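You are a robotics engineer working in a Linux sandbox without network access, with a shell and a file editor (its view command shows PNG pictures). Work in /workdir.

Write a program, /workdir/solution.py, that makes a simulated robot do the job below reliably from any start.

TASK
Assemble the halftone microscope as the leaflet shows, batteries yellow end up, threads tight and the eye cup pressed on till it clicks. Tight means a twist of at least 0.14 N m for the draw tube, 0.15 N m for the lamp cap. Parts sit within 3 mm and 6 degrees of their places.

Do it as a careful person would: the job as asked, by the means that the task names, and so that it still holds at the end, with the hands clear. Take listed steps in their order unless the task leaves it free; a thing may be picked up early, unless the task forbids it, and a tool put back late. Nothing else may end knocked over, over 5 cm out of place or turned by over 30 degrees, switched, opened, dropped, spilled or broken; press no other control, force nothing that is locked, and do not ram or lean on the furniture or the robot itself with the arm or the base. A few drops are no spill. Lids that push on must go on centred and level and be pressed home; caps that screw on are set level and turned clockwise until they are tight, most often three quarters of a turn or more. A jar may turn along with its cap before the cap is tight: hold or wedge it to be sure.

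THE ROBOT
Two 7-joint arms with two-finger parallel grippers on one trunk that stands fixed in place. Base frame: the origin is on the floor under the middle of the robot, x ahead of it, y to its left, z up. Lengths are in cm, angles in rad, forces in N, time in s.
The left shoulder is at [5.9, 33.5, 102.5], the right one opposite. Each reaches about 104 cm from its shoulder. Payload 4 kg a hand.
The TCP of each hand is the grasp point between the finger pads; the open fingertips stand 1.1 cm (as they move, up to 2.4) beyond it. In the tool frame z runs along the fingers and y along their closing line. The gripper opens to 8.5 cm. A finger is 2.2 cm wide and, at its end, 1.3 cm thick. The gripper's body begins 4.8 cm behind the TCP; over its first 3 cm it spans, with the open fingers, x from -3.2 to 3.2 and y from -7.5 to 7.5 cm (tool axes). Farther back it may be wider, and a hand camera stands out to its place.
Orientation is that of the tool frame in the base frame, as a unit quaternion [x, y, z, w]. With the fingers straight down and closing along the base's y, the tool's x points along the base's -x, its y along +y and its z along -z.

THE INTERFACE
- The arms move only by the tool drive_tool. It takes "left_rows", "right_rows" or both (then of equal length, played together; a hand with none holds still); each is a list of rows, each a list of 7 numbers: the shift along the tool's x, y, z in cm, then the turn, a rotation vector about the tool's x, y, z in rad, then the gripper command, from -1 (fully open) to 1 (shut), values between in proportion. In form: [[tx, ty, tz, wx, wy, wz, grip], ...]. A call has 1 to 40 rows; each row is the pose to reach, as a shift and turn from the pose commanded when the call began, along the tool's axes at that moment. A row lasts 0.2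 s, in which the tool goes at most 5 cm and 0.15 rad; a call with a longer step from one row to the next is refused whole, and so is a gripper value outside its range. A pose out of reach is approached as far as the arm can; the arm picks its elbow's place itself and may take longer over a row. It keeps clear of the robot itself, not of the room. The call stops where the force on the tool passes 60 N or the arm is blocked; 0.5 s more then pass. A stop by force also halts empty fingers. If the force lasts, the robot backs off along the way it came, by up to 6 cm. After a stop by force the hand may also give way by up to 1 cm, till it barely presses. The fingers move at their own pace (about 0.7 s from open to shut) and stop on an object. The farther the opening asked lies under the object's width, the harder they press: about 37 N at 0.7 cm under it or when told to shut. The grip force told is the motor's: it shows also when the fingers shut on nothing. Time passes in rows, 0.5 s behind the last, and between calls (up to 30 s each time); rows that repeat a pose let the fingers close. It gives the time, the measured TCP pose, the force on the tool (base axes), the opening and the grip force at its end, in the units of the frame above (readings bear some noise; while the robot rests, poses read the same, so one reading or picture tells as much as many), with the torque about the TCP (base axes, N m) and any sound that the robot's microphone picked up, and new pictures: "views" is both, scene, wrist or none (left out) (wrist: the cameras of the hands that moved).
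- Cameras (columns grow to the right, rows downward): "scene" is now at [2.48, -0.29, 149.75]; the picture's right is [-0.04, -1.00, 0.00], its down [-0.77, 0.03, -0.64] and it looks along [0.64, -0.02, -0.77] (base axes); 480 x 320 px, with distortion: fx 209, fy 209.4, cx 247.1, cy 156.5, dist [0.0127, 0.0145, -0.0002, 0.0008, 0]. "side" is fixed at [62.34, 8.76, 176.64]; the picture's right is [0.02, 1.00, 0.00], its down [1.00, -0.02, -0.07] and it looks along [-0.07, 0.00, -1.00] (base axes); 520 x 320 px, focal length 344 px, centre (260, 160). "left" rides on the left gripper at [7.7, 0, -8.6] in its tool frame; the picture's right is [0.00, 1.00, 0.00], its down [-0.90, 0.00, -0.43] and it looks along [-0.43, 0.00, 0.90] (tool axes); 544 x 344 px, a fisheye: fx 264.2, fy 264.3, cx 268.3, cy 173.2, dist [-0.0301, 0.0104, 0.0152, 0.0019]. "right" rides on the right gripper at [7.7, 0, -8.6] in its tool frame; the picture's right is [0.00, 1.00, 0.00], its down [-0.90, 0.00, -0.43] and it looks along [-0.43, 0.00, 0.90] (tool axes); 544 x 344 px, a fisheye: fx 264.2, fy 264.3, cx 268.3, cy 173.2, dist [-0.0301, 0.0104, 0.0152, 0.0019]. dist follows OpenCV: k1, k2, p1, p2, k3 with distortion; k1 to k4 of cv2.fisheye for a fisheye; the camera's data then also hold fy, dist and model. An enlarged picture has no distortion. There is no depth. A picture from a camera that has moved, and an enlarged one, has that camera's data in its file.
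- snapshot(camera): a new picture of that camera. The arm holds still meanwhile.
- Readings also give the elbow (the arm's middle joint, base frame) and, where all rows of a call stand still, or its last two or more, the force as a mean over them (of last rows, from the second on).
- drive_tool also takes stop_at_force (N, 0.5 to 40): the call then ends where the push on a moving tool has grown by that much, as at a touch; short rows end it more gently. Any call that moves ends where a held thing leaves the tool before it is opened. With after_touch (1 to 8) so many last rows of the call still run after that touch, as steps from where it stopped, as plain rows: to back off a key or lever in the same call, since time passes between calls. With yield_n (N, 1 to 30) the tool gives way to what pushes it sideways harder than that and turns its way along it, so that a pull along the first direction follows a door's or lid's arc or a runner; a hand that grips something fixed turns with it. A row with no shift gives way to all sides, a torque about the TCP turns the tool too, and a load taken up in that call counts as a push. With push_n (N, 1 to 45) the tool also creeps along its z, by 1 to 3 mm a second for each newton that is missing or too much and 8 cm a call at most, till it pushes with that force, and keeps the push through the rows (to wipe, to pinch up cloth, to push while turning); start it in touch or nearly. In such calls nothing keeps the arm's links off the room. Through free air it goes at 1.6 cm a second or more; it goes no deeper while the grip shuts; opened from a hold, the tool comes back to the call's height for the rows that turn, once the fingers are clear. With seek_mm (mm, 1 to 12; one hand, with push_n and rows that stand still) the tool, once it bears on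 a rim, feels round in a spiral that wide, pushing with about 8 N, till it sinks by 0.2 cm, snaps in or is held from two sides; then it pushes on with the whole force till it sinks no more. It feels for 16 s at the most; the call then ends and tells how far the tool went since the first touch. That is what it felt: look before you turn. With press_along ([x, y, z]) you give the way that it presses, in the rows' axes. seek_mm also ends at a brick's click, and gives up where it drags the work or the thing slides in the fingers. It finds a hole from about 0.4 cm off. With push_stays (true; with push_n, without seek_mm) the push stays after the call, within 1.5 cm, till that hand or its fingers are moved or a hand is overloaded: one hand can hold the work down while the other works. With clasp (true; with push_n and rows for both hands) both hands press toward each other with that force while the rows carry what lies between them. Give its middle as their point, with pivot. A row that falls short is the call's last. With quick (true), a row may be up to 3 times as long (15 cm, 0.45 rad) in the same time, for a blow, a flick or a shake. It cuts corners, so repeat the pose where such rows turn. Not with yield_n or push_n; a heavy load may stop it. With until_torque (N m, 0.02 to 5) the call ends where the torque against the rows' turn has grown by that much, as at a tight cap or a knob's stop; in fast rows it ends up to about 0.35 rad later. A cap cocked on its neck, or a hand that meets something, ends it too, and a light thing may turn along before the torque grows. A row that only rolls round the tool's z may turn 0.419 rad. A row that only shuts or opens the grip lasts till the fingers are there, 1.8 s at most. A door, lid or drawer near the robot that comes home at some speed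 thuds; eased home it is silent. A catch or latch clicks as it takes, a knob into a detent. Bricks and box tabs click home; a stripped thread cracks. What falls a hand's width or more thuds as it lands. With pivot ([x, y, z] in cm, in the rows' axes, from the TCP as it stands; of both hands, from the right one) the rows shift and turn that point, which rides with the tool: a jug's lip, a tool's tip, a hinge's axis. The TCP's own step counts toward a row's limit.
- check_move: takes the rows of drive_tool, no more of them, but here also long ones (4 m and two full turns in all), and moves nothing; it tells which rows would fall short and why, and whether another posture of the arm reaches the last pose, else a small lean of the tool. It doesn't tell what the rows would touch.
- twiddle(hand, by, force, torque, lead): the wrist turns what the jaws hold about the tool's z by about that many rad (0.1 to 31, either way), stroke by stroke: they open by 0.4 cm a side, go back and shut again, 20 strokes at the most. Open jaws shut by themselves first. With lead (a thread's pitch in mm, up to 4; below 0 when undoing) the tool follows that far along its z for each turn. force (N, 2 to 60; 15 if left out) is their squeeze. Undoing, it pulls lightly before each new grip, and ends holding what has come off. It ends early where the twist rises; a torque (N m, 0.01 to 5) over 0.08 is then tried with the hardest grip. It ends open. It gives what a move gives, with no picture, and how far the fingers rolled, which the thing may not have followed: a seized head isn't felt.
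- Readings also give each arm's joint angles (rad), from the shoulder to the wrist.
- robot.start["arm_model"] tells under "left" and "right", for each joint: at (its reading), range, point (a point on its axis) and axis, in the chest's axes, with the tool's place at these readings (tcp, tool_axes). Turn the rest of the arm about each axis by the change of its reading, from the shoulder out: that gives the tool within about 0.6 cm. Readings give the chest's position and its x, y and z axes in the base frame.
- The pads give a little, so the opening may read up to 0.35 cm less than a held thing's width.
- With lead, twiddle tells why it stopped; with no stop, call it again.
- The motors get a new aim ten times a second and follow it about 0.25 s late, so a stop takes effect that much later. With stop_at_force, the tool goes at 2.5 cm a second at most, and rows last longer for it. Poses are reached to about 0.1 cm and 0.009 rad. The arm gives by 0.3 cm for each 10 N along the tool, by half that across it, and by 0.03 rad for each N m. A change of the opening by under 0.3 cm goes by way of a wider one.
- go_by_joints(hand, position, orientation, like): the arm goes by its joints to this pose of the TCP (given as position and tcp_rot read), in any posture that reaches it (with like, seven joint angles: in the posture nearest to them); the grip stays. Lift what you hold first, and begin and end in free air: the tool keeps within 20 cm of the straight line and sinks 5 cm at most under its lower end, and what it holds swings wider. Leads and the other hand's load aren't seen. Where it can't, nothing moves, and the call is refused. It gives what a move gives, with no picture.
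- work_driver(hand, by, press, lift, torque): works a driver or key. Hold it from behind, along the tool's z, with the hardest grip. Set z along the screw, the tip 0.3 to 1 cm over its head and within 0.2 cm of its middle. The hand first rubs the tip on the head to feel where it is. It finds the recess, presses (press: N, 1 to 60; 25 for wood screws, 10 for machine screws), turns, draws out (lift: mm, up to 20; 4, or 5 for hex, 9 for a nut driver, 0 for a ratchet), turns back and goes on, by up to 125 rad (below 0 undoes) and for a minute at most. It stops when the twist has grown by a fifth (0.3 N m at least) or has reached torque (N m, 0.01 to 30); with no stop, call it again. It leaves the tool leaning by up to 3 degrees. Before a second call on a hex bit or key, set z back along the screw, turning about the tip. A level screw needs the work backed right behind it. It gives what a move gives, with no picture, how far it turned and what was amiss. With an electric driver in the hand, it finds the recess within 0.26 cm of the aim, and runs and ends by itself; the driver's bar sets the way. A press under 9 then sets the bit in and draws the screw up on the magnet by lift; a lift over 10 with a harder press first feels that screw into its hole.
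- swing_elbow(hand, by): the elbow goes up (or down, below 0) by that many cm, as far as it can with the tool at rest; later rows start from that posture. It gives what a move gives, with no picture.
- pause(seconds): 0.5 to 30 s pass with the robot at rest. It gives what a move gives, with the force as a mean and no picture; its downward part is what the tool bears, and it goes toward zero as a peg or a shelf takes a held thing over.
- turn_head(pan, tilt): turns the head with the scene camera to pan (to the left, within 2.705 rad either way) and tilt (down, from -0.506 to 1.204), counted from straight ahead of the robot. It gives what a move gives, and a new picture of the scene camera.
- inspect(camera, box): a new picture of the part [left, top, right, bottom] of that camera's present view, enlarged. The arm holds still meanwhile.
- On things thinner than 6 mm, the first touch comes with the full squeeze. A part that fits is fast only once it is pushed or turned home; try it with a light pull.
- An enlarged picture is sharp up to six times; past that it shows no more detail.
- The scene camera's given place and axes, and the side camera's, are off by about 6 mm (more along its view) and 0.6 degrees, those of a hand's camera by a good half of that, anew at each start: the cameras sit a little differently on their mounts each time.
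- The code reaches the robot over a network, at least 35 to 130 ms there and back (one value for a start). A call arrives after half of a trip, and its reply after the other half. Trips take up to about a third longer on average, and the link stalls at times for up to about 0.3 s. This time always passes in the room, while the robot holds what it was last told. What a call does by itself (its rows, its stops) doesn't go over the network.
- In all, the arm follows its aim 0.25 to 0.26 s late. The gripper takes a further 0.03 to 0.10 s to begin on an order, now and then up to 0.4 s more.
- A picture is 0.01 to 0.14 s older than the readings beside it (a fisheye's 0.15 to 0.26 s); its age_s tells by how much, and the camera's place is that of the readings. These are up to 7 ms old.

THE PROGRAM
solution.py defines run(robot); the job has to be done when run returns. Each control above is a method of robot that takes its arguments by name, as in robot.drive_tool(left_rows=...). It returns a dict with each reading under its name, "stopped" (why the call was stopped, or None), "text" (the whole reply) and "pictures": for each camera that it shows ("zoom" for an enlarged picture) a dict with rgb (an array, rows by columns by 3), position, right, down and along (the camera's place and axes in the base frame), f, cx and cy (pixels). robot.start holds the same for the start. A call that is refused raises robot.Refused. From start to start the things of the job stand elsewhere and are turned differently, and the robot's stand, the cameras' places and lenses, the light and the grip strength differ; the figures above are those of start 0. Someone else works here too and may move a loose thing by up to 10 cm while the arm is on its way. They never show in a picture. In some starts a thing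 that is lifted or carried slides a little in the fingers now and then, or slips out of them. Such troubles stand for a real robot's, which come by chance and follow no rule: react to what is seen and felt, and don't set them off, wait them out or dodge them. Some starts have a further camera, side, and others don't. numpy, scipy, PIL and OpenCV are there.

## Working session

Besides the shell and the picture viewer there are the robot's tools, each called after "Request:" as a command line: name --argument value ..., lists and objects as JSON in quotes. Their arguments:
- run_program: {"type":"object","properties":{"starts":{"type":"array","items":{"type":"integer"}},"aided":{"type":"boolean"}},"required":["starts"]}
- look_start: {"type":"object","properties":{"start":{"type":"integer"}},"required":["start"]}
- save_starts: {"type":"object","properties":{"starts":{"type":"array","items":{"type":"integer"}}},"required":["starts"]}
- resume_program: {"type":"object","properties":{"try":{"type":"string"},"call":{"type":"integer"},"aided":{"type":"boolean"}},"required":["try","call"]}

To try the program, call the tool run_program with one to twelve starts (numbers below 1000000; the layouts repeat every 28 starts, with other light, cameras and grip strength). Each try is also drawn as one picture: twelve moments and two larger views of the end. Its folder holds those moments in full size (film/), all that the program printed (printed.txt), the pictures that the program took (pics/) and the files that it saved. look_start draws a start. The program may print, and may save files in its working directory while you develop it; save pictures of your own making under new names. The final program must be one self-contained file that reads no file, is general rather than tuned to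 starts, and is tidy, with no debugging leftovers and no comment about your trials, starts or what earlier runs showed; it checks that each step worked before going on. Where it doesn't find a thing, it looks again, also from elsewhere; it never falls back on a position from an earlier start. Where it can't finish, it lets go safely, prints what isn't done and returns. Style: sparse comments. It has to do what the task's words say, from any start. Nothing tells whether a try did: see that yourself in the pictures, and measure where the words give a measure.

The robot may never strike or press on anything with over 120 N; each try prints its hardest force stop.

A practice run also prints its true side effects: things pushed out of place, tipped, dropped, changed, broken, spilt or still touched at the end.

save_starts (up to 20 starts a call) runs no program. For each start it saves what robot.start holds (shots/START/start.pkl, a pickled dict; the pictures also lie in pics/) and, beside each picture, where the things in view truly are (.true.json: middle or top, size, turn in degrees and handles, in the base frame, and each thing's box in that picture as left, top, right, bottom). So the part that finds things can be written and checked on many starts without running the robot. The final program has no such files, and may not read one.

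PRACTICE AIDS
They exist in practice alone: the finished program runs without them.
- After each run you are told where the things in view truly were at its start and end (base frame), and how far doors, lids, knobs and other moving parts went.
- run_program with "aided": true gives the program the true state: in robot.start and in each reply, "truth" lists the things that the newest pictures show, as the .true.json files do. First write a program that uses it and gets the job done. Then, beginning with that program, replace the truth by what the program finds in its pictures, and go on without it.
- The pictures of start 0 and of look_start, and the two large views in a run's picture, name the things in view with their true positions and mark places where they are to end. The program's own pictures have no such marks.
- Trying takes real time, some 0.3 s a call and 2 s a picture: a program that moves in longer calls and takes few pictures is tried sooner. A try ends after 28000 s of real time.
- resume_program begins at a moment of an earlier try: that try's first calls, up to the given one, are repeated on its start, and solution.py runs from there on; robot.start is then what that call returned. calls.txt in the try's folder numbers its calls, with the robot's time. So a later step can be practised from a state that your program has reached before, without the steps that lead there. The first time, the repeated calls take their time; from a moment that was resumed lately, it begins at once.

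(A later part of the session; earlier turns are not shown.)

```bash
cd /workdir; cat src/00_head.py src/10_shapes.py src/25_match.py
```

```text
"""Assembles the halftone microscope. Lengths in cm, angles in rad, forces in N."""
from dataclasses import dataclass, field
from functools import cache
from itertools import islice, product

import cv2
import numpy as np
from scipy import fft
from scipy.optimize import least_squares, linear_sum_assignment
from scipy.spatial.transform import Rotation

UP = np.array([0.0, 0.0, 1.0])


class Trouble(Exception):
    """A step went wrong in a way that another try may mend."""


def unit(v):
    return v / np.linalg.norm(v, axis=-1, keepdims=True)


def turn(rotvec):
    return Rotation.from_rotvec(rotvec).as_matrix()


def rotvec(matrix):
    return Rotation.from_matrix(matrix).as_rotvec()


def heading(angle):
    return np.stack([np.cos(angle), np.sin(angle), np.zeros_like(angle)], axis=-1)


def angle_between(a, b):
    return float(np.arctan2(np.linalg.norm(np.cross(a, b)), a @ b))


def swing(a, b):
    hinge = np.cross(a, b)
    if np.linalg.norm(hinge) < 1e-9:
        hinge = np.cross(a, [0.6, 0.8, 0.0])
    return turn(unit(hinge) * angle_between(a, b))


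@dataclass
class Pose:
    p: np.ndarray
    R: np.ndarray = field(default_factory=lambda: np.eye(3))

    @property
    def axis(self):
        return self.R[:, 2]

    def __mul__(self, other):
        return Pose(self.p + self.R @ other.p, self.R @ other.R)

    def inverse(self):
        return Pose(-self.R.T @ self.p, self.R.T)

    def to_base(self, points):
        return points @ self.R.T + self.p

    def to_own(self, points):
        return (points - self.p) @ self.R

    def shifted(self, by):
        return Pose(self.p + by, self.R)

    def toward(self, other, share):
        return Pose(self.p + share * (other.p - self.p), self.R @ turn(share * rotvec(self.R.T @ other.R)))


# ---------------------------------------------------------------- shapes

class Solid:
    """A shape in its own frame, with the origin at its middle."""

    def edges(self, eye):
        points, tangents = self.all_edges(eye)
        keep = ~self.hides(points, eye)
        return points[keep], tangents[keep]

    def patches(self, eye):
        points, normals, paints = self.skin
        areas = (normals * unit(eye - points)).sum(axis=1)
        keep = areas > 0.1 * np.linalg.norm(normals, axis=1)
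        keep[keep] = ~self.hides(points[keep], eye)
        return {paint: (points[keep & (paints == paint)], areas[keep & (paints == paint)])
                for paint in np.unique(paints[keep]) if paint}


def joined(groups):
    return [np.concatenate(column) for column in zip(*groups)]


def circle(radius, step):
    return heading(np.linspace(0, 2 * np.pi, int(2 * np.pi * radius / step) + 1, endpoint=False))


class Lathed(Solid):
    """A solid of revolution about z. Corners are (radius, height, paint of the face that follows)."""

    GRID = 50

    def __init__(self, *corners):
        self.outline = np.array([c[:2] for c in corners], float)
        self.radius, self.height = self.outline.max(axis=0)
        self.outline[:, 1] -= self.height / 2
        self.size = float(np.hypot(2 * self.radius, self.height))
        self.step, self.paints = self.radius / 12, {c[2] for c in corners if len(c) > 2}
        cells = self.cells(*self.outline.T)
        section = cv2.fillPoly(np.zeros(cells.max(axis=0)[::-1] + 3, np.uint8), [cells], 1)
        self.section = cv2.erode(section, np.ones((3, 3), np.uint8)) > 0
        self.radii = (section * np.arange(section.shape[1])).max(axis=1) / self.GRID
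        rims, skin, self.walls = [], [], []
        for corner, a, b in zip(corners, self.outline, np.roll(self.outline, -1, axis=0)):
            if a[0] > 0:
                out = circle(a[0], self.step)
                rims.append((a[0] * out + a[1] * UP, np.cross(UP, out)))
            if a[0] == b[0] and b[1] > a[1] + 0.25:
                self.walls.append((a[0], np.arange(a[1] + self.step / 2, b[1], self.step)[:, None] * UP))
            count = int(np.linalg.norm(b - a) / (2 * self.step)) + 1
            for r, z in a + (np.arange(count)[:, None] + 0.5) / count * (b - a):
                out = circle(r, 2 * self.step)
                normals = ((b - a)[1] * out - (b - a)[0] * UP) * 2 * np.pi * r / len(out) / count
                skin.append((r * out + z * UP, normals, np.full(len(out), (*corner, "")[2])))
        self.rims, self.skin = joined(rims), joined(skin)

    def cells(self, r, z):
        return np.rint(np.stack([r, z + self.height / 2 + 0.04], axis=-1) * self.GRID).astype(np.int32)

    def edges(self, eye):
        spin, edges, _ = self.aspect(eye)
        return [vectors @ spin.T for vectors in edges]

    def patches(self, eye):
        spin, _, patches = self.aspect(eye)
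        return {paint: (points @ spin.T, areas) for paint, (points, areas) in patches.items()}

    def aspect(self, eye):
        """The shape looks the same all round, so what shows is worked out once for each tilt and distance."""
        tilt, distance = np.arctan2(np.hypot(*eye[:2]), eye[2]), np.linalg.norm(eye)
        return turn(np.arctan2(eye[1], eye[0]) * UP), *self.showing(round(tilt * 25) / 25, round(np.log(distance) * 5) / 5)

    @cache
    def showing(self, tilt, log_distance):
        eye = np.exp(log_distance) * np.array([np.sin(tilt), 0, np.cos(tilt)])
        return super().edges(eye), super().patches(eye)

    def all_edges(self, eye):
        edges, away = [self.rims], np.hypot(*eye[:2])
        for (r, along), side in product(self.walls, (-1, 1)):
            if away > r + 1:
                limb = heading(np.arctan2(eye[1], eye[0]) + side * np.arccos(r / away))
                edges.append((r * limb + along, np.tile(UP, (len(along), 1))))
        return joined(edges)

    def hides(self, points, eye):
        sight = unit(eye - points)
        start = np.maximum(-(points * sight).sum(axis=1) - self.size / 2, 0)
        ray = points[:, None] + (start[:, None] + np.r_[0.04:0.6:0.06, 0.6:self.size:0.18])[..., None] * sight[:, None]
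        cells = np.clip(self.cells(np.hypot(ray[..., 0], ray[..., 1]), ray[..., 2]),
                        0, np.array(self.section.shape[::-1]) - 1)
        return self.section[cells[..., 1], cells[..., 0]].any(axis=1)

    def distance(self, points):
        return box_distance(np.c_[np.hypot(points[:, 0], points[:, 1]), points[:, 2]], [self.radius, self.height / 2])

    def width_at(self, heights):
        return 2 * self.radii[self.cells(0 * heights, heights)[:, 1]]

    def depth(self, axis):
        """How far the lowest point lies under the middle when the shape's axis points that way."""
        return float((self.outline[:, 0] * np.hypot(*axis[:2]) - self.outline[:, 1] * axis[2]).max())


def box_distance(points, half):
    beyond = np.array([np.abs(points[..., k]) - extent for k, extent in enumerate(half)])
    return np.linalg.norm(np.maximum(beyond, 0), axis=0) + np.minimum(beyond.max(axis=0), 0)


def box_points(low, high, step):
    lines = [np.linspace(a, b, int((b - a) / step) + 2) for a, b in zip(low, high)]
    points = np.stack(np.meshgrid(*lines), axis=-1).reshape(-1, 3)
    outer = (points == low) | (points == high)
    return points[outer.any(axis=1)], outer[outer.any(axis=1)]


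class Block(Solid):
    def __init__(self, size, paint):
        self.half = np.array(size) / 2
        points, outer = box_points(-self.half, self.half, 0.3)
        on_edge = outer.sum(axis=1) == 2
        self.lines = points[on_edge], 1.0 * ~outer[on_edge]
        points, outer = box_points(-self.half, self.half, 0.7)
        on_face = outer.sum(axis=1) == 1
        self.skin = points[on_face], 0.5 * (np.sign(points) * outer)[on_face], np.full(on_face.sum(), paint)

    def all_edges(self, eye):
        return self.lines

    def hides(self, points, eye):
        sight = eye - points + 1e-9
        a, b = ((side * (self.half - 0.02) - points) / sight for side in (-1, 1))
        return np.maximum(np.minimum(a, b).max(axis=1), 0) < np.maximum(a, b).min(axis=1)

    def distance(self, points):
        return box_distance(points, self.half)


class Body(Solid):
    """Upright shapes fixed together, each at its offset. The origin is under the middle, on the table."""

    def __init__(self, size, *members):
        self.size, self.members = size, [(shape, np.array(at, float)) for shape, at in members]
        self.skin = joined((shape.skin[0] + at, *shape.skin[1:]) for shape, at in self.members)

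    def with_parts(self, members):
        return Body(self.size, *self.members, *members)

    def all_edges(self, eye):
        edges = [(shape.edges(eye - at), at) for shape, at in self.members]
        return joined((points + at, tangents) for (points, tangents), at in edges)

    def hides(self, points, eye):
        return np.any([shape.hides(points - at, eye - at) for shape, at in self.members], axis=0)

    def distance(self, points):
        return np.min([shape.distance(points - at) for shape, at in self.members], axis=0)


class Fitted(Solid):
    """A shape that sits at an offset in a body, which hides some of it."""

    def __init__(self, shape, body, at):
        self.shape, self.body, self.at = shape, body, at
        self.size, self.skin, self.all_edges = shape.size, shape.skin, shape.edges

    def hides(self, points, eye):
        return self.shape.hides(points, eye) | self.body.hides(points + self.at, eye + self.at)


def ring(paint, bore):
    return Lathed((bore, 0.1), (bore + 0.1, 0, paint), (1.1, 0), (1.195, 0.1, paint), (1.195, 1.3), (1.1, 1.4, paint),
                  (bore + 0.1, 1.4), (bore, 1.3))


RINGS = LENS, SPACER, SCALE = ring("gold", 0.8), ring("white", 0.85), ring("red", 0.8)
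DRAW_TUBE = Lathed((1.7, 0, "black"), (1.9, 0), (1.98, 0.08, "black"), (1.98, 0.98), (2.05, 1.06, "black"), (2.05, 2.1),
                   (1.94, 2.22, "black"), (1.53, 2.22), (1.53, 4.68), (1.44, 4.8, "chrome"), (1.28, 4.8), (1.18, 4.69),
                   (1.18, 1.06), (1.7, 1.06))
EYEPIECE = Lathed((0, 0, "chrome"), (1.04, 0), (1.14, 0.11, "chrome"), (1.14, 2.0), (1.44, 2.0, "black"), (1.44, 3.9),
                  (1.35, 4.0, "black"), (0.7, 4.0, "glass"), (0, 4.0))
EYE_CUP = Lathed((1.47, 0.08), (1.55, 0, "blue"), (1.77, 0), (1.85, 0.08, "blue"), (1.87, 0.74), (1.77, 0.85),
                 (1.91, 1.0), (1.95, 1.2, "blue"), (1.95, 1.9), (1.87, 2.0, "blue"), (1.68, 2.0), (1.61, 1.88, "blue"),
                 (1.61, 1.15, "blue"), (1.03, 1.2), (0.95, 1.1), (0.95, 0.85, "blue"), (1.47, 0.85, "blue"))
BATTERY = Lathed((0, 0, "chrome"), (0.65, 0), (0.71, 0.06, "green"), (0.71, 3.58, "yellow"), (0.71, 4.82), (0.65, 4.9, "chrome"),
                 (0.26, 4.92), (0.26, 5.0), (0, 5.0))
LAMP_CAP = Lathed((1.2, 0, "black"), (1.44, 0), (1.5, 0.06, "black"), (1.5, 0.95, "black"), (1.52, 1.95),
                  (1.4, 2.1, "black"), (0, 2.1), (0, 1.2, "black"), (1.2, 1.2))
BARREL = Lathed((1.232, 0), (2.0, 0), (2.0, 2.5), (1.9, 2.6), (1.8, 2.6, "black"), (1.8, 5.5), (1.71, 5.6), (1.6, 5.6),
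                (1.6, 6.5), (1.5, 6.6), (1.332, 6.6), (1.232, 6.5))
LAMP_TUBE = Lathed((0.752, 0), (1.1, 0), (1.1, 9.8), (1.12, 10.5), (1.015, 10.6), (0.852, 10.6), (0.752, 10.5))

BARREL_X, LAMP_X = -2.8, 4.2
STAND = Body(18, (Block((13.6, 8, 1), "steel"), (0, 0, 0.5)), (BARREL, (BARREL_X, 0, 4.3)), (LAMP_TUBE, (LAMP_X, 0, 6.3)))
BOARD = Body(37, (Block((21, 30, 0.9), "wood"), (0, 0, 0.45)), (Block((5, 27, 2.2), "wood"), (6.5, 0, 2.0)))


# Middle and spread of each paint's tone (log of red/green, blue/green and green), counted from the tablecloth's.
PAINTS = {
    "cloth": ((0, 0, 0), (0.035, 0.04, 0.5)),
    "wood": ((0.09, -0.39, 0.65), (0.1, 0.16, 0.55)),
    "steel": ((-0.16, 0.02, 0.2), (0.04, 0.05, 0.5)),
    "black": ((-0.075, -0.08, -0.3), (0.05, 0.09, 0.7)),
    "chrome": ((-0.075, -0.07, 0.45), (0.055, 0.08, 0.7)),
    "white": ((-0.07, -0.1, 0.9), (0.06, 0.08, 0.45)),
    "glass": ((-0.43, 0.2, 0.2), (0.1, 0.08, 0.5)),
    "gold": ((0.21, -1.05, -0.05), (0.16, 0.38, 0.6)),
    "red": ((1.15, -0.25, -1.1), (0.55, 0.4, 1.2)),
    "green": ((-0.5, -0.52, 0.15), (0.3, 0.22, 0.7)),
    "yellow": ((0.04, -1.0, 0.85), (0.14, 0.33, 0.5)),
    "blue": ((-0.45, 0.42, -0.1), (0.16, 0.14, 0.9)),
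}


def tone_of(log):
    return log @ np.array([[1, 0, 0], [-1, -1, 1], [0, 1, 0]], np.float32)


def paint_fit(tone, paint):
    middle, spread = PAINTS[paint]
    return (1 / (1 + (((tone - middle) / spread) ** 2).sum(axis=-1) ** 2)).astype(np.float32)


class Evidence:
    """A small copy of a view round a point: edge directions and paints, to be matched with templates."""

    def __init__(self, view, point, span, density):
        self.view, self.zoom = view, density / view.scale(point)
        self.side = fft.next_fast_len(int(2 * span * density), real=True)
        self.corner = view.project(point) - (self.side // 2) / self.zoom
        grid = self.corner + np.dstack(np.mgrid[:self.side, :self.side][::-1]) / self.zoom
        log = sample(cv2.GaussianBlur(view.log, (0, 0), max(0.6, 0.5 / self.zoom)), grid)
        self.inside, self.tone = view.inside(grid), tone_of(log) - view.lens.cloth
        dx, dy = (cv2.Sobel(log, cv2.CV_32F, *order, scale=1 / 8) for order in ((1, 0), (0, 1)))
        xx, yy, xy = ((a * b).sum(axis=2) for a, b in ((dx, dx), (dy, dy), (dx, dy)))
        self.spectra = {name: fft.rfft2(cv2.GaussianBlur(edges * self.inside / (xx + yy + 0.04 ** 2), (0, 0), 0.6))
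                        for name, edges in (("square", xx - yy), ("slant", 2 * xy))}

    def match(self, layer, offsets, values):
        if layer not in self.spectra:
            self.spectra[layer] = fft.rfft2(paint_fit(self.tone, layer) * self.inside)
        kernel = np.zeros((self.side, self.side), np.float32)
        cells = -np.rint(offsets * self.zoom).astype(int) % self.side
        np.add.at(kernel, (cells[:, 1], cells[:, 0]), np.float32(values))
        return fft.rfft2(kernel) * self.spectra[layer]

    def scores(self, shape, pose):
        """From 0 to 1, the match of the shape, turned as in the pose, with its origin at each pixel."""
        middle = self.view.project(pose.p)
        _, pixels, normals = self.view.outline(shape, pose)
        nx, ny = normals.T
        edges = (self.match("square", pixels - middle, nx * nx - ny * ny)
                 + self.match("slant", pixels - middle, 2 * nx * ny)) / max(len(pixels), 1)
        patches = shape.patches(pose.to_own(self.view.camera.p))
        weight = sum(areas.sum() ** 0.5 for _, areas in patches.values())
        paints = np.zeros_like(edges)
        for paint, (points, areas) in patches.items():
            paints += self.match(paint, self.view.project(pose.to_base(points)) - middle, areas / areas.sum() ** 0.5 / weight)
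        edges, paints = fft.irfft2([edges, paints], (self.side, self.side))
        return np.maximum(edges, 0) * np.sqrt(0.05 + 0.95 * np.maximum(paints, 0))

    def pixels(self, points):
        return ((self.view.project(points) - self.corner) * self.zoom).astype(np.float32)


def disc(radius):
    return cv2.getStructuringElement(cv2.MORPH_ELLIPSE, (2 * radius + 1,) * 2)


def directions(step, tilts):
    axes = []
    for tilt in np.linspace(*tilts, int(round((tilts[1] - tilts[0]) / step)) + 1):
        axes += list(np.sin(tilt) * circle(np.sin(tilt), step) + np.cos(tilt) * UP)
    return axes


def search(views, shape, guesses, reach, rises, detail):
    """For each guess at one spot, the best (score, pose) within reach and at one of the rises over it; best first."""
    density = detail / shape.size
    evidence = [Evidence(view, guesses[0].p, reach + shape.size / 2 + max(rises) + 1, density) for view in views]
    steps = np.arange(-reach, reach + 1e-6, 0.8 / density)
    shifts = np.stack(np.meshgrid(steps, steps, rises), axis=-1).reshape(len(steps), -1, 3)
    found, pixels = [], {}
    for guess in guesses:
        level = round(guess.p[2], 2)
        if level not in pixels:
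            pixels[level] = [e.pixels(guess.p + shifts) for e in evidence]
        total = 0
        for e, at in zip(evidence, pixels[level]):
            scores = e.scores(shape, guess)
            leeway = disc(round(e.view.lens.play * density))
            total += sample(0.8 * cv2.dilate(scores, leeway) + 0.2 * scores, at) / len(views)
        best = np.unravel_index(np.argmax(total), total.shape)
        found.append((float(total[best]), guess.shifted(shifts[best])))
    return sorted(found, key=lambda hit: -hit[0])


def polish(views, shape, pose, edge_weight=1 / 3):
    """The pose drawn onto the edges, with a score that blends its match and the share of its edges met."""
    pose, met = refine(views, shape, pose)
    return search(views, shape, [pose], 0, [0.0], 70)[0][0] ** (1 - edge_weight) * met ** edge_weight, pose


def in_fingers(view, shape, pose):
    """The pose of a held part, which may have slid down or tipped between the pads, and the share of edges met."""
    hinge = view.tool.R[:, 1]
    down = unit(hinge[2] * hinge - UP)
    axes = np.c_[np.cross(hinge, down), hinge, down]
    sliding, tipping = np.array([1e-3, 1e-3, 1, 1e-4, 1e-4, 1e-4]), np.array([1, 1e-3, 1, 1e-4, 0.3, 1e-4])
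    slid = max((refine([view], shape, pose.shifted(slide * down), sliding, axes=axes) for slide in np.arange(0, 1.5, 0.2)),
               key=lambda fit: fit[1])
    starts = [Pose(view.tool.p + turn(tip * hinge) @ (pose.p - view.tool.p) + slide * down, turn(tip * hinge) @ pose.R)
              for tip in np.arange(-0.3, 0.31, 0.1) for slide in (0, 0.3, 0.6, 0.9)]
    tipped = max((refine([view], shape, start, tipping, axes=axes) for start in starts), key=lambda fit: fit[1])
    return tipped if tipped[1] > slid[1] + 0.12 else slid


def calibrate(views, shape, pose, marks, slack):
    """Learns a camera's mount from views of one thing from many sides; gives the thing's pose and the edges met.

    The marks are round members of the thing, each with its offset."""
    lens, seen = views[0].lens, []
    for view, (mark, at) in product(views, marks):
        place = pose * Pose(at)
        evidence = Evidence(view, place.p, 8, 14)
        middle = evidence.side // 2
        scores = evidence.scores(mark, place)[middle - 16:middle + 17, middle - 16:middle + 17]
        seen.append(view.project(place.p) + (np.array(cv2.minMaxLoc(scores)[3]) - 16) / evidence.zoom)

    def adjusted(x):
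        lens.mount = Pose(x[:3], turn(x[3:6]))
        return Pose(pose.p + x[6:9], turn(x[9] * UP) @ pose.R)

    def misses(x):
        thing = adjusted(x)
        pixels = [view.project(thing.to_base(at)) for view, (_, at) in product(views, marks)]
        return np.r_[(np.array(pixels) - seen).ravel() / 2, x / np.r_[MOUNT_SLACK, 0.6, 0.6, min(slack[2], 0.3), 0.05]]

    return refine(views, shape, adjusted(least_squares(misses, np.zeros(10), loss="soft_l1").x), slack, lens=lens)


class Chart:
    """Survey pictures laid onto a level plane: for each cell, how well it fits each paint."""

    STEP, CORNER, CELLS = 0.25, np.array([36.0, -64.0]), (272, 512)

    def __init__(self, views, height):
        cells = np.dstack(np.mgrid[:self.CELLS[0], :self.CELLS[1]])
        self.points = np.dstack([self.CORNER + self.STEP * cells, np.full(self.CELLS, height)])
        self.views, self.shown = views, np.array([view.shows(self.points) for view in views])
        self.tones = np.array([sample(cv2.GaussianBlur(tone_of(view.log), (0, 0), 1.0), view.project(self.points))
                               for view in views])

    def learn_cloth(self):
        for view in self.views:
            own = np.array([other.lens is view.lens for other in self.views])
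            tones = self.tones[own][self.shown[own]][::37]
            for _ in range(4):
                view.lens.cloth = np.average(tones, axis=0, weights=paint_fit(tones - view.lens.cloth, "cloth") ** 2)

    def fit(self, *paints):
        total = np.zeros(self.CELLS, np.float32)
        for view, shown, tones in zip(self.views, self.shown, self.tones):
            total[shown] += np.max([paint_fit(tones[shown] - view.lens.cloth, paint) for paint in paints], axis=0)
        return total / np.maximum(self.shown.sum(axis=0), 1).astype(np.float32)

    def detail(self):
        """High where edges run in all directions, as they do round a small part."""
        total = np.zeros((*self.CELLS, 3), np.float32)
        for shown, tones in zip(self.shown, self.tones):
            dx, dy = (cv2.Sobel(tones, cv2.CV_32F, *order, scale=1 / 8) for order in ((1, 0), (0, 1)))
            moments = np.dstack([(a * b).sum(axis=2) for a, b in ((dx, dx), (dy, dy), (dx, dy))])
            total += shown[..., None] * moments / (moments[..., :1] + moments[..., 1:2] + 0.05 ** 2)
        xx, yy, xy = cv2.split(self.blurred(total / np.maximum(self.shown.sum(axis=0), 1)[..., None], 1.2))
        return (xx + yy) / 2 - np.hypot((xx - yy) / 2, xy)

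    def blurred(self, image, cm):
        return cv2.GaussianBlur(image, (0, 0), cm / self.STEP)

    def rectangle(self, inner, outer, size, yaws):
        """The score and pose of the rectangle that has the most of one fit inside and of the other round it."""
        half = int((np.hypot(*size) / 2 + 2) / self.STEP)
        offsets = np.dstack([*np.mgrid[-half:half + 1, -half:half + 1], np.zeros((2 * half + 1,) * 2)]) * self.STEP
        found = []
        for yaw in yaws:
            away = box_distance((offsets @ turn(yaw * UP))[..., :2], np.array(size) / 2)
            total = sum(cv2.filter2D(image, -1, zone / np.float32(zone.sum()), borderType=cv2.BORDER_CONSTANT)
                        for image, zone in ((inner, away < 0), (outer, (away > 0) & (away < 1.5))))
            found.append((total.max(), Pose(self.points[np.unravel_index(total.argmax(), total.shape)], turn(yaw * UP))))
        return max(found, key=lambda hit: hit[0])

    def hull(self, image):
        patches = cv2.morphologyEx(np.uint8(self.blurred(image, 0.5) > 0.5), cv2.MORPH_OPEN, disc(10))
        if not patches.any():
            raise Trouble("the table is not in view")
        return cv2.fillConvexPoly(patches, cv2.convexHull(cv2.findNonZero(patches)), 1)

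    def peaks(self, image, count, apart, least):
        image, cells = image.copy(), []
        while len(cells) < count and image.max() > least:
            cells.append(np.unravel_index(image.argmax(), image.shape))
            cv2.circle(image, (int(cells[-1][1]), int(cells[-1][0])), int(apart / self.STEP), 0, -1)
        return cells

    def at(self, image, points):
        cells = np.rint((points[..., :2] - self.CORNER) / self.STEP).astype(int)
        return image[tuple(np.clip(cells, 0, np.array(self.CELLS) - 1).T)]
```

```bash
cd /workdir; cat dev/h2.py; echo ------; cat dev/h3.py; echo ------; cat dev/rp.py; echo -----; cat dev/dbg.py; ls runs | tail -30; nproc
```

```text
exec(open('/workdir/dev/rp.py').read())
r,S,survey,get,files,L=replay('runs/029_start27')
for q in r.parts[:4]: r.set_done(q,True)
L['left'].play=0.1
T=np.array([77.5,21.8,75.5]); ims=[]; keep=[]
for k in list(range(108,114))+list(range(135,137)):
    v=get(k,'left'); c=v.told.p; print(k,c,v.told.R[:,2],v.project(T),v.rgb.shape); ims.append(cv2.resize(gam(v),(360,360)))
sheet(ims,4,'v/h2.png')
views=[get(108,'left'),get(109,'left')]
for sh in (EYEPIECE,LAMP_CAP):
    hits=search(views,sh,r.resting(sh,T,attitudes(sh,0.25)),2.0,r.rises(T,0.1),48)[:4]
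    for s,po in hits:
        p2,met=refine(views,sh,po); print(sh is EYEPIECE,'%.2f'%s,po.p,po.axis,'->','%.2f'%polish(views,sh,po)[0],'%.2f'%met,p2.p,p2.axis)
print(L['left'].mount.p,rotvec(L['left'].mount.R))
------
exec(open('/workdir/dev/rp.py').read())
r,S,survey,get,files,L=replay('runs/029_start20')
for q in r.parts[:7]: r.set_done(q,True)
p=r.parts[7]; _p=polish
def polish(views,shape,pose,**k):
    s,po=_p(views,shape,pose,**k); print('  %s %.2f'%(type(shape).__name__,s),po.p-r.on_column(p,p.seat),'%.2f'%angle_between(po.axis,UP)); return s,po
for k in (90,92):
    V=[get(k,'right'),get(k+1,'right')]; print(r.follow_stand(V,r.stand_shape.with_parts([(p.shape,p.home)])),r.stand.p)
    r.at_column(V,p)
------
exec(open('/workdir/dev/env.py').read())
def replay(run):
    """surveys of a plain run, as lists of views, with calibrated lenses"""
    L=dict(left=Lens(),right=Lens()); files=sorted(glob.glob(run+'/pics/*_zoom.json'),key=lambda p:int(p.split('/')[-1].split('_')[0]))
    D=[json.load(open(f)) for f in files]; wide=[d['f']<520 for d in D]
    S=[];k=0
    while k<len(D):
        j=k
        while j<len(D) and wide[j]: j+=1
        if j-k>=12: S.append((k,j)); k=j
        else: k+=1
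    get=lambda k,side: loadv(files[k].replace('.json','.png'),L[side])
    def survey(n):
        a,b=S[n]; return [get(k,'left' if k-a<(b-a)/2 else 'right') for k in range(a,b)]
    r=Room(); V=survey(0); r.map_out(V)
    pose,met=calibrate([get(k,'right') for k in range(S[0][1],S[0][1]+6)],r.stand_shape,r.stand,STAND.members[1:],LEVEL)
    r.stand,r.table,L['right'].play=pose,pose.p[2],0.08
    r.board,_=refine([v for v in V if apart(v.camera.p,r.board.p)<45],BOARD,Pose(r.on_table(r.board.p),r.board.R),SLIDING,(0.8,0.6,0.45,0.3,0.2,0.15),L['left'])
    return r,S,survey,get,files,L
-----


import pickle, time, traceback, resource
np.set_printoptions(precision=2, suppress=True, linewidth=250)
DBG = dict(T={}, t0=time.time(), shots=[], job=None, views=[], last={}, log=[], brief=[])
def extra(r):
    return [l for l in r['text'].split('\n') if l and not l.startswith(('left_','right_','time_s','chest','head','left joints','right joints'))]
def now(): return '%4.0f' % DBG['job'].hands[0].readings['time_s']
def log(*a): DBG['log'].append(' '.join(map(str, (now(), *a))))
def say(*a): log(*a); _print(DBG['log'][-1][:200])
_print = print
def print(*a): say('**', *a)
def note(r):
    new = {}
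    for t in r.get('truth') or []: new.setdefault(t['name'].replace('lamp battery', 'battery'), []).append(t)
    DBG['T'].update(new); DBG['last'] = new
def tname(part): return 'battery' if 'battery' in part.name else part.name
def true_near(name, p, last=True):
    ts = (DBG['last'] if last else DBG['T']).get(name, [])
    return min(ts, key=lambda t: np.linalg.norm(np.array(t['centre']) - p)) if ts else None
def terr(name, pose, dz=0):
    t = pose and true_near(name, pose.p)
    return 'no truth' if not t else 'err %s tilt %d/%.0f' % (pose.p + dz * UP - t['centre'], t['tilt'], np.degrees(angle_between(pose.axis, UP)))
def keep(tag, views, things):
    for v in views:
        im = (255 * (v.rgb / 255.) ** 0.7).astype(np.uint8)
        for sh, po in things:
            _, px, _ = v.outline(sh, po)
            q = np.rint(px[v.inside(px)]).astype(int); im[q[:, 1], q[:, 0]] = (0, 255, 0)
        DBG['shots'].append(tag); cv2.imwrite('fit_%03d_%s.jpg' % (len(DBG['shots']), tag.replace(' ', '_')), im[..., ::-1])
def dump(tag, views, **more):
    DBG['views'].append(dict(tag=tag, t=now(), truth=DBG['last'], views=[dict(jpg=cv2.imencode('.png', v.rgb)[1], told=(v.told.p, v.told.R), f=v.f, centre=v.centre,
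        mount=(v.lens.mount.p, v.lens.mount.R), offset=v.lens.offset, cloth=v.lens.cloth, play=v.lens.play, side='left' if v.lens is DBG['job'].hands[0].lens else 'right') for v in views], **more))
def wrap(cls, name):
    def deco(f):
        old = getattr(cls, name)
        setattr(cls, name, lambda self, *a, **k: f(old, self, *a, **k))
    return deco
def pp(pose): return pose and (pose.p, pose.R)
@wrap(Hand, 'call')
def _(old, self, control, **a):
    r = old(self, control, **a)
    ex = [e for e in extra(r) if 'changed by as much' not in e and 'torque grew' not in e]
    if ex: log('   !', self.side, control, [e[:300] for e in ex], r.get(self.side + '_joint angles') if 'reach' in r['text'] else '')
    return r
class Spy:
    def __init__(self, robot): self._r = robot
    def __getattr__(self, n): return getattr(self._r, n)
    def inspect(self, **a):
        r = self._r.inspect(**a); note(r); return r
@wrap(Room, 'map_out')
def _(old, self, views):
    dump('survey', views); old(self, views)
    log('map', len(views), 'stand', self.stand and self.stand.p, 'board', self.board and self.board.p, 'leaflet', self.leaflet and self.leaflet.p)
@wrap(Room, 'find_parts')
def _(old, self):
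    old(self)
    sc = lambda p: [s.score for s in self.sightings if s.pose is p.pose][0]
    log('parts', ' '.join('%s(%.0f,%.0f %.2f)' % (p.name[:5], *p.pose.p[:2], sc(p)) if p.pose else p.name + ' MISSING' for p in self.loose))
@wrap(Room, 'identify')
def _(old, self, views, shape, spot):
    s = old(self, views, shape, spot)
    if s.score < 0.45 or s.shape is not shape:
        say('identify', spot, '%.2f' % s.score, s.shape is shape); keep('identify', views, [(s.shape, s.pose)]); dump('identify', views, spot=spot)
    return s
@wrap(Room, 'follow_stand')
def _(old, self, views, shape):
    was = self.stand; ok = old(self, views, shape)
    if not ok or apart(was.p, self.stand.p) > 0.08: log('  stand', ok, self.stand.p - was.p, terr('microscope stand', self.stand, 5.8))
    if not ok: dump('stand', views, stand=pp(was), n=9 - len(self.loose))
    return ok
@wrap(Job, 'measure_stand')
def _(old, self):
    old(self); log('stand', self.room.stand.p, terr('microscope stand', self.room.stand, 5.8), self.builder.lens.mount.p)
@wrap(Job, 'learn_mount')
def _(old, self, hand):
    k = hand.lens.known; old(self, hand)
    if not k: log('mount', hand.side, hand.lens.mount.p, rotvec(hand.lens.mount.R) * 1000)
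@wrap(Job, 'locate')
def _(old, self, part):
    v = old(self, part); log(part.name, 'at', part.pose.p, terr(tname(part), part.pose)); return v
@wrap(Job, 'grip')
def _(old, self, hand, hold, tool, views):
    old(self, hand, hold, tool, views); h = hand.hold; DBG['force'] = hand.read('finger_force')
    log('  took', hand.side, 'slant %.2f' % angle_between(hold.pose.axis, -UP), 'off', h.pose.p - hold.pose.p, 'w %.2f/%.2f' % (hand.opening, h.width), hand.read('finger_force'), hand.read('joint angles')[:4])
_in_fingers = in_fingers
def in_fingers(view, shape, pose):
    seen, met = _in_fingers(view, shape, pose); hand = [h for h in DBG['job'].hands if h.lens is view.lens][0]
    d = view.tool.R.T @ (seen.p - pose.p)
    (say if met < 0.47 or angle_between(seen.axis, pose.axis) > 0.05 else log)('  hold', hand.hold.part.name, d, 'tip %.2f met %.2f' % (angle_between(seen.axis, pose.axis), met), terr(tname(hand.hold.part), seen))
    dump('hold', [view], part=hand.hold.part.name, held=pp(hand.hold.pose), tcp=pp(hand.pose), width=hand.opening)
    return seen, met
def sunk(self, part, tag):
    h = self.builder
    log('  ', tag, (h.pose * h.hold.pose).p - part.shape.height / 2 * UP - self.room.on_column(part, part.mouth), 'F', h.read('ft_force'))
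@wrap(Job, 'press_in')
def _(old, self, part, enough):
    sunk(self, part, 'touch'); DBG['wig'] = 0
    try: old(self, part, enough)
    finally: sunk(self, part, 'pressed %d' % DBG['wig']); DBG['brief'].append(DBG['wig'])
@wrap(Hand, 'wiggle')
def _(old, self, *a): DBG['wig'] += 1; old(self, *a)
@wrap(Job, 'screw')
def _(old, self, part, back): sunk(self, part, 'touch'); old(self, part, back)
@wrap(Job, 'tighten')
def _(old, self):
    h = self.builder; T = []; drive = h.drive
    def spy(*a, **k):
        r = drive(*a, **k); T.append(h.read('torque')[2]); return r
    h.drive = spy
    try: b = old(self)
    finally: del h.drive
    log('   twists %.2f' % b, 'z %.2f' % h.pose.p[2], ' '.join('%.0f' % (100 * t) for t in T)); DBG['brief'].append('%.2f' % b)
    return b
@wrap(Hand, 'move')
def _(old, self, *goals, **k):
    try: old(self, *goals, **k)
    except Trouble:
        log('   move', self.side, 'at', self.pose.p, 'goal', goals[-1].p, 'turn', rotvec(self.pose.R.T @ goals[-1].R), self.read('joint angles'), self.read('elbow')); raise
@wrap(Room, 'at_column')
def _(old, self, views, part):
    global polish
    S = []; p = polish
    def polish(*a, **k):
        r = p(*a, **k); S.append(r[0]); return r
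    try: return old(self, views, part)
    finally: polish = p; DBG['score'] = max(S)
@wrap(Job, 'look_at_seat')
def _(old, self, part):
    views = old(self, part); home = Pose(self.room.on_column(part, part.seat)); ok = self.room.is_home(part)
    (log if ok else say)('  seat', part.name, ok, '%.2f' % DBG['score'], part.pose and part.pose.p - home.p, part.pose and 'tilt %.2f' % angle_between(part.pose.axis, UP), 'home', terr(tname(part), home))
    dump('seat', views, part=part.name, stand=pp(self.room.stand), n=self.room.parts.index(part))
    return views
@wrap(Job, 'advance')
def _(old, self, part):
    try: return old(self, part)
    except Trouble: raise
    except Exception: log(traceback.format_exc()); raise
def run(robot):
    job = DBG['job'] = Job(Spy(robot)); note(robot.start)
    try: job.run()
    finally:
        say('end: loose %d, grip %s, %s, real %.0f s cpu %.0f mem %d' % (len(job.room.loose), DBG.get('force'), ' '.join(map(str, DBG['brief'])), time.time() - DBG['t0'], time.process_time(), resource.getrusage(0).ru_maxrss / 1000))
        open('log.txt', 'w').write('\n'.join(DBG['log']) + '\n'); pickle.dump(DBG['views'], open('views.pkl', 'wb'))
026_start10
026_start12
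026_start16
026_start19
026_start2
026_start4
026_start6
026_start7
027_start10
027_start12
027_start3
027_start5
027_start7
027_start8
027_start9
028_start1
028_start10
028_start13
028_start17
028_start18
028_start2
028_start8
029_start20
029_start21
029_start22
029_start23
029_start24
029_start25
029_start26
029_start27
2
```

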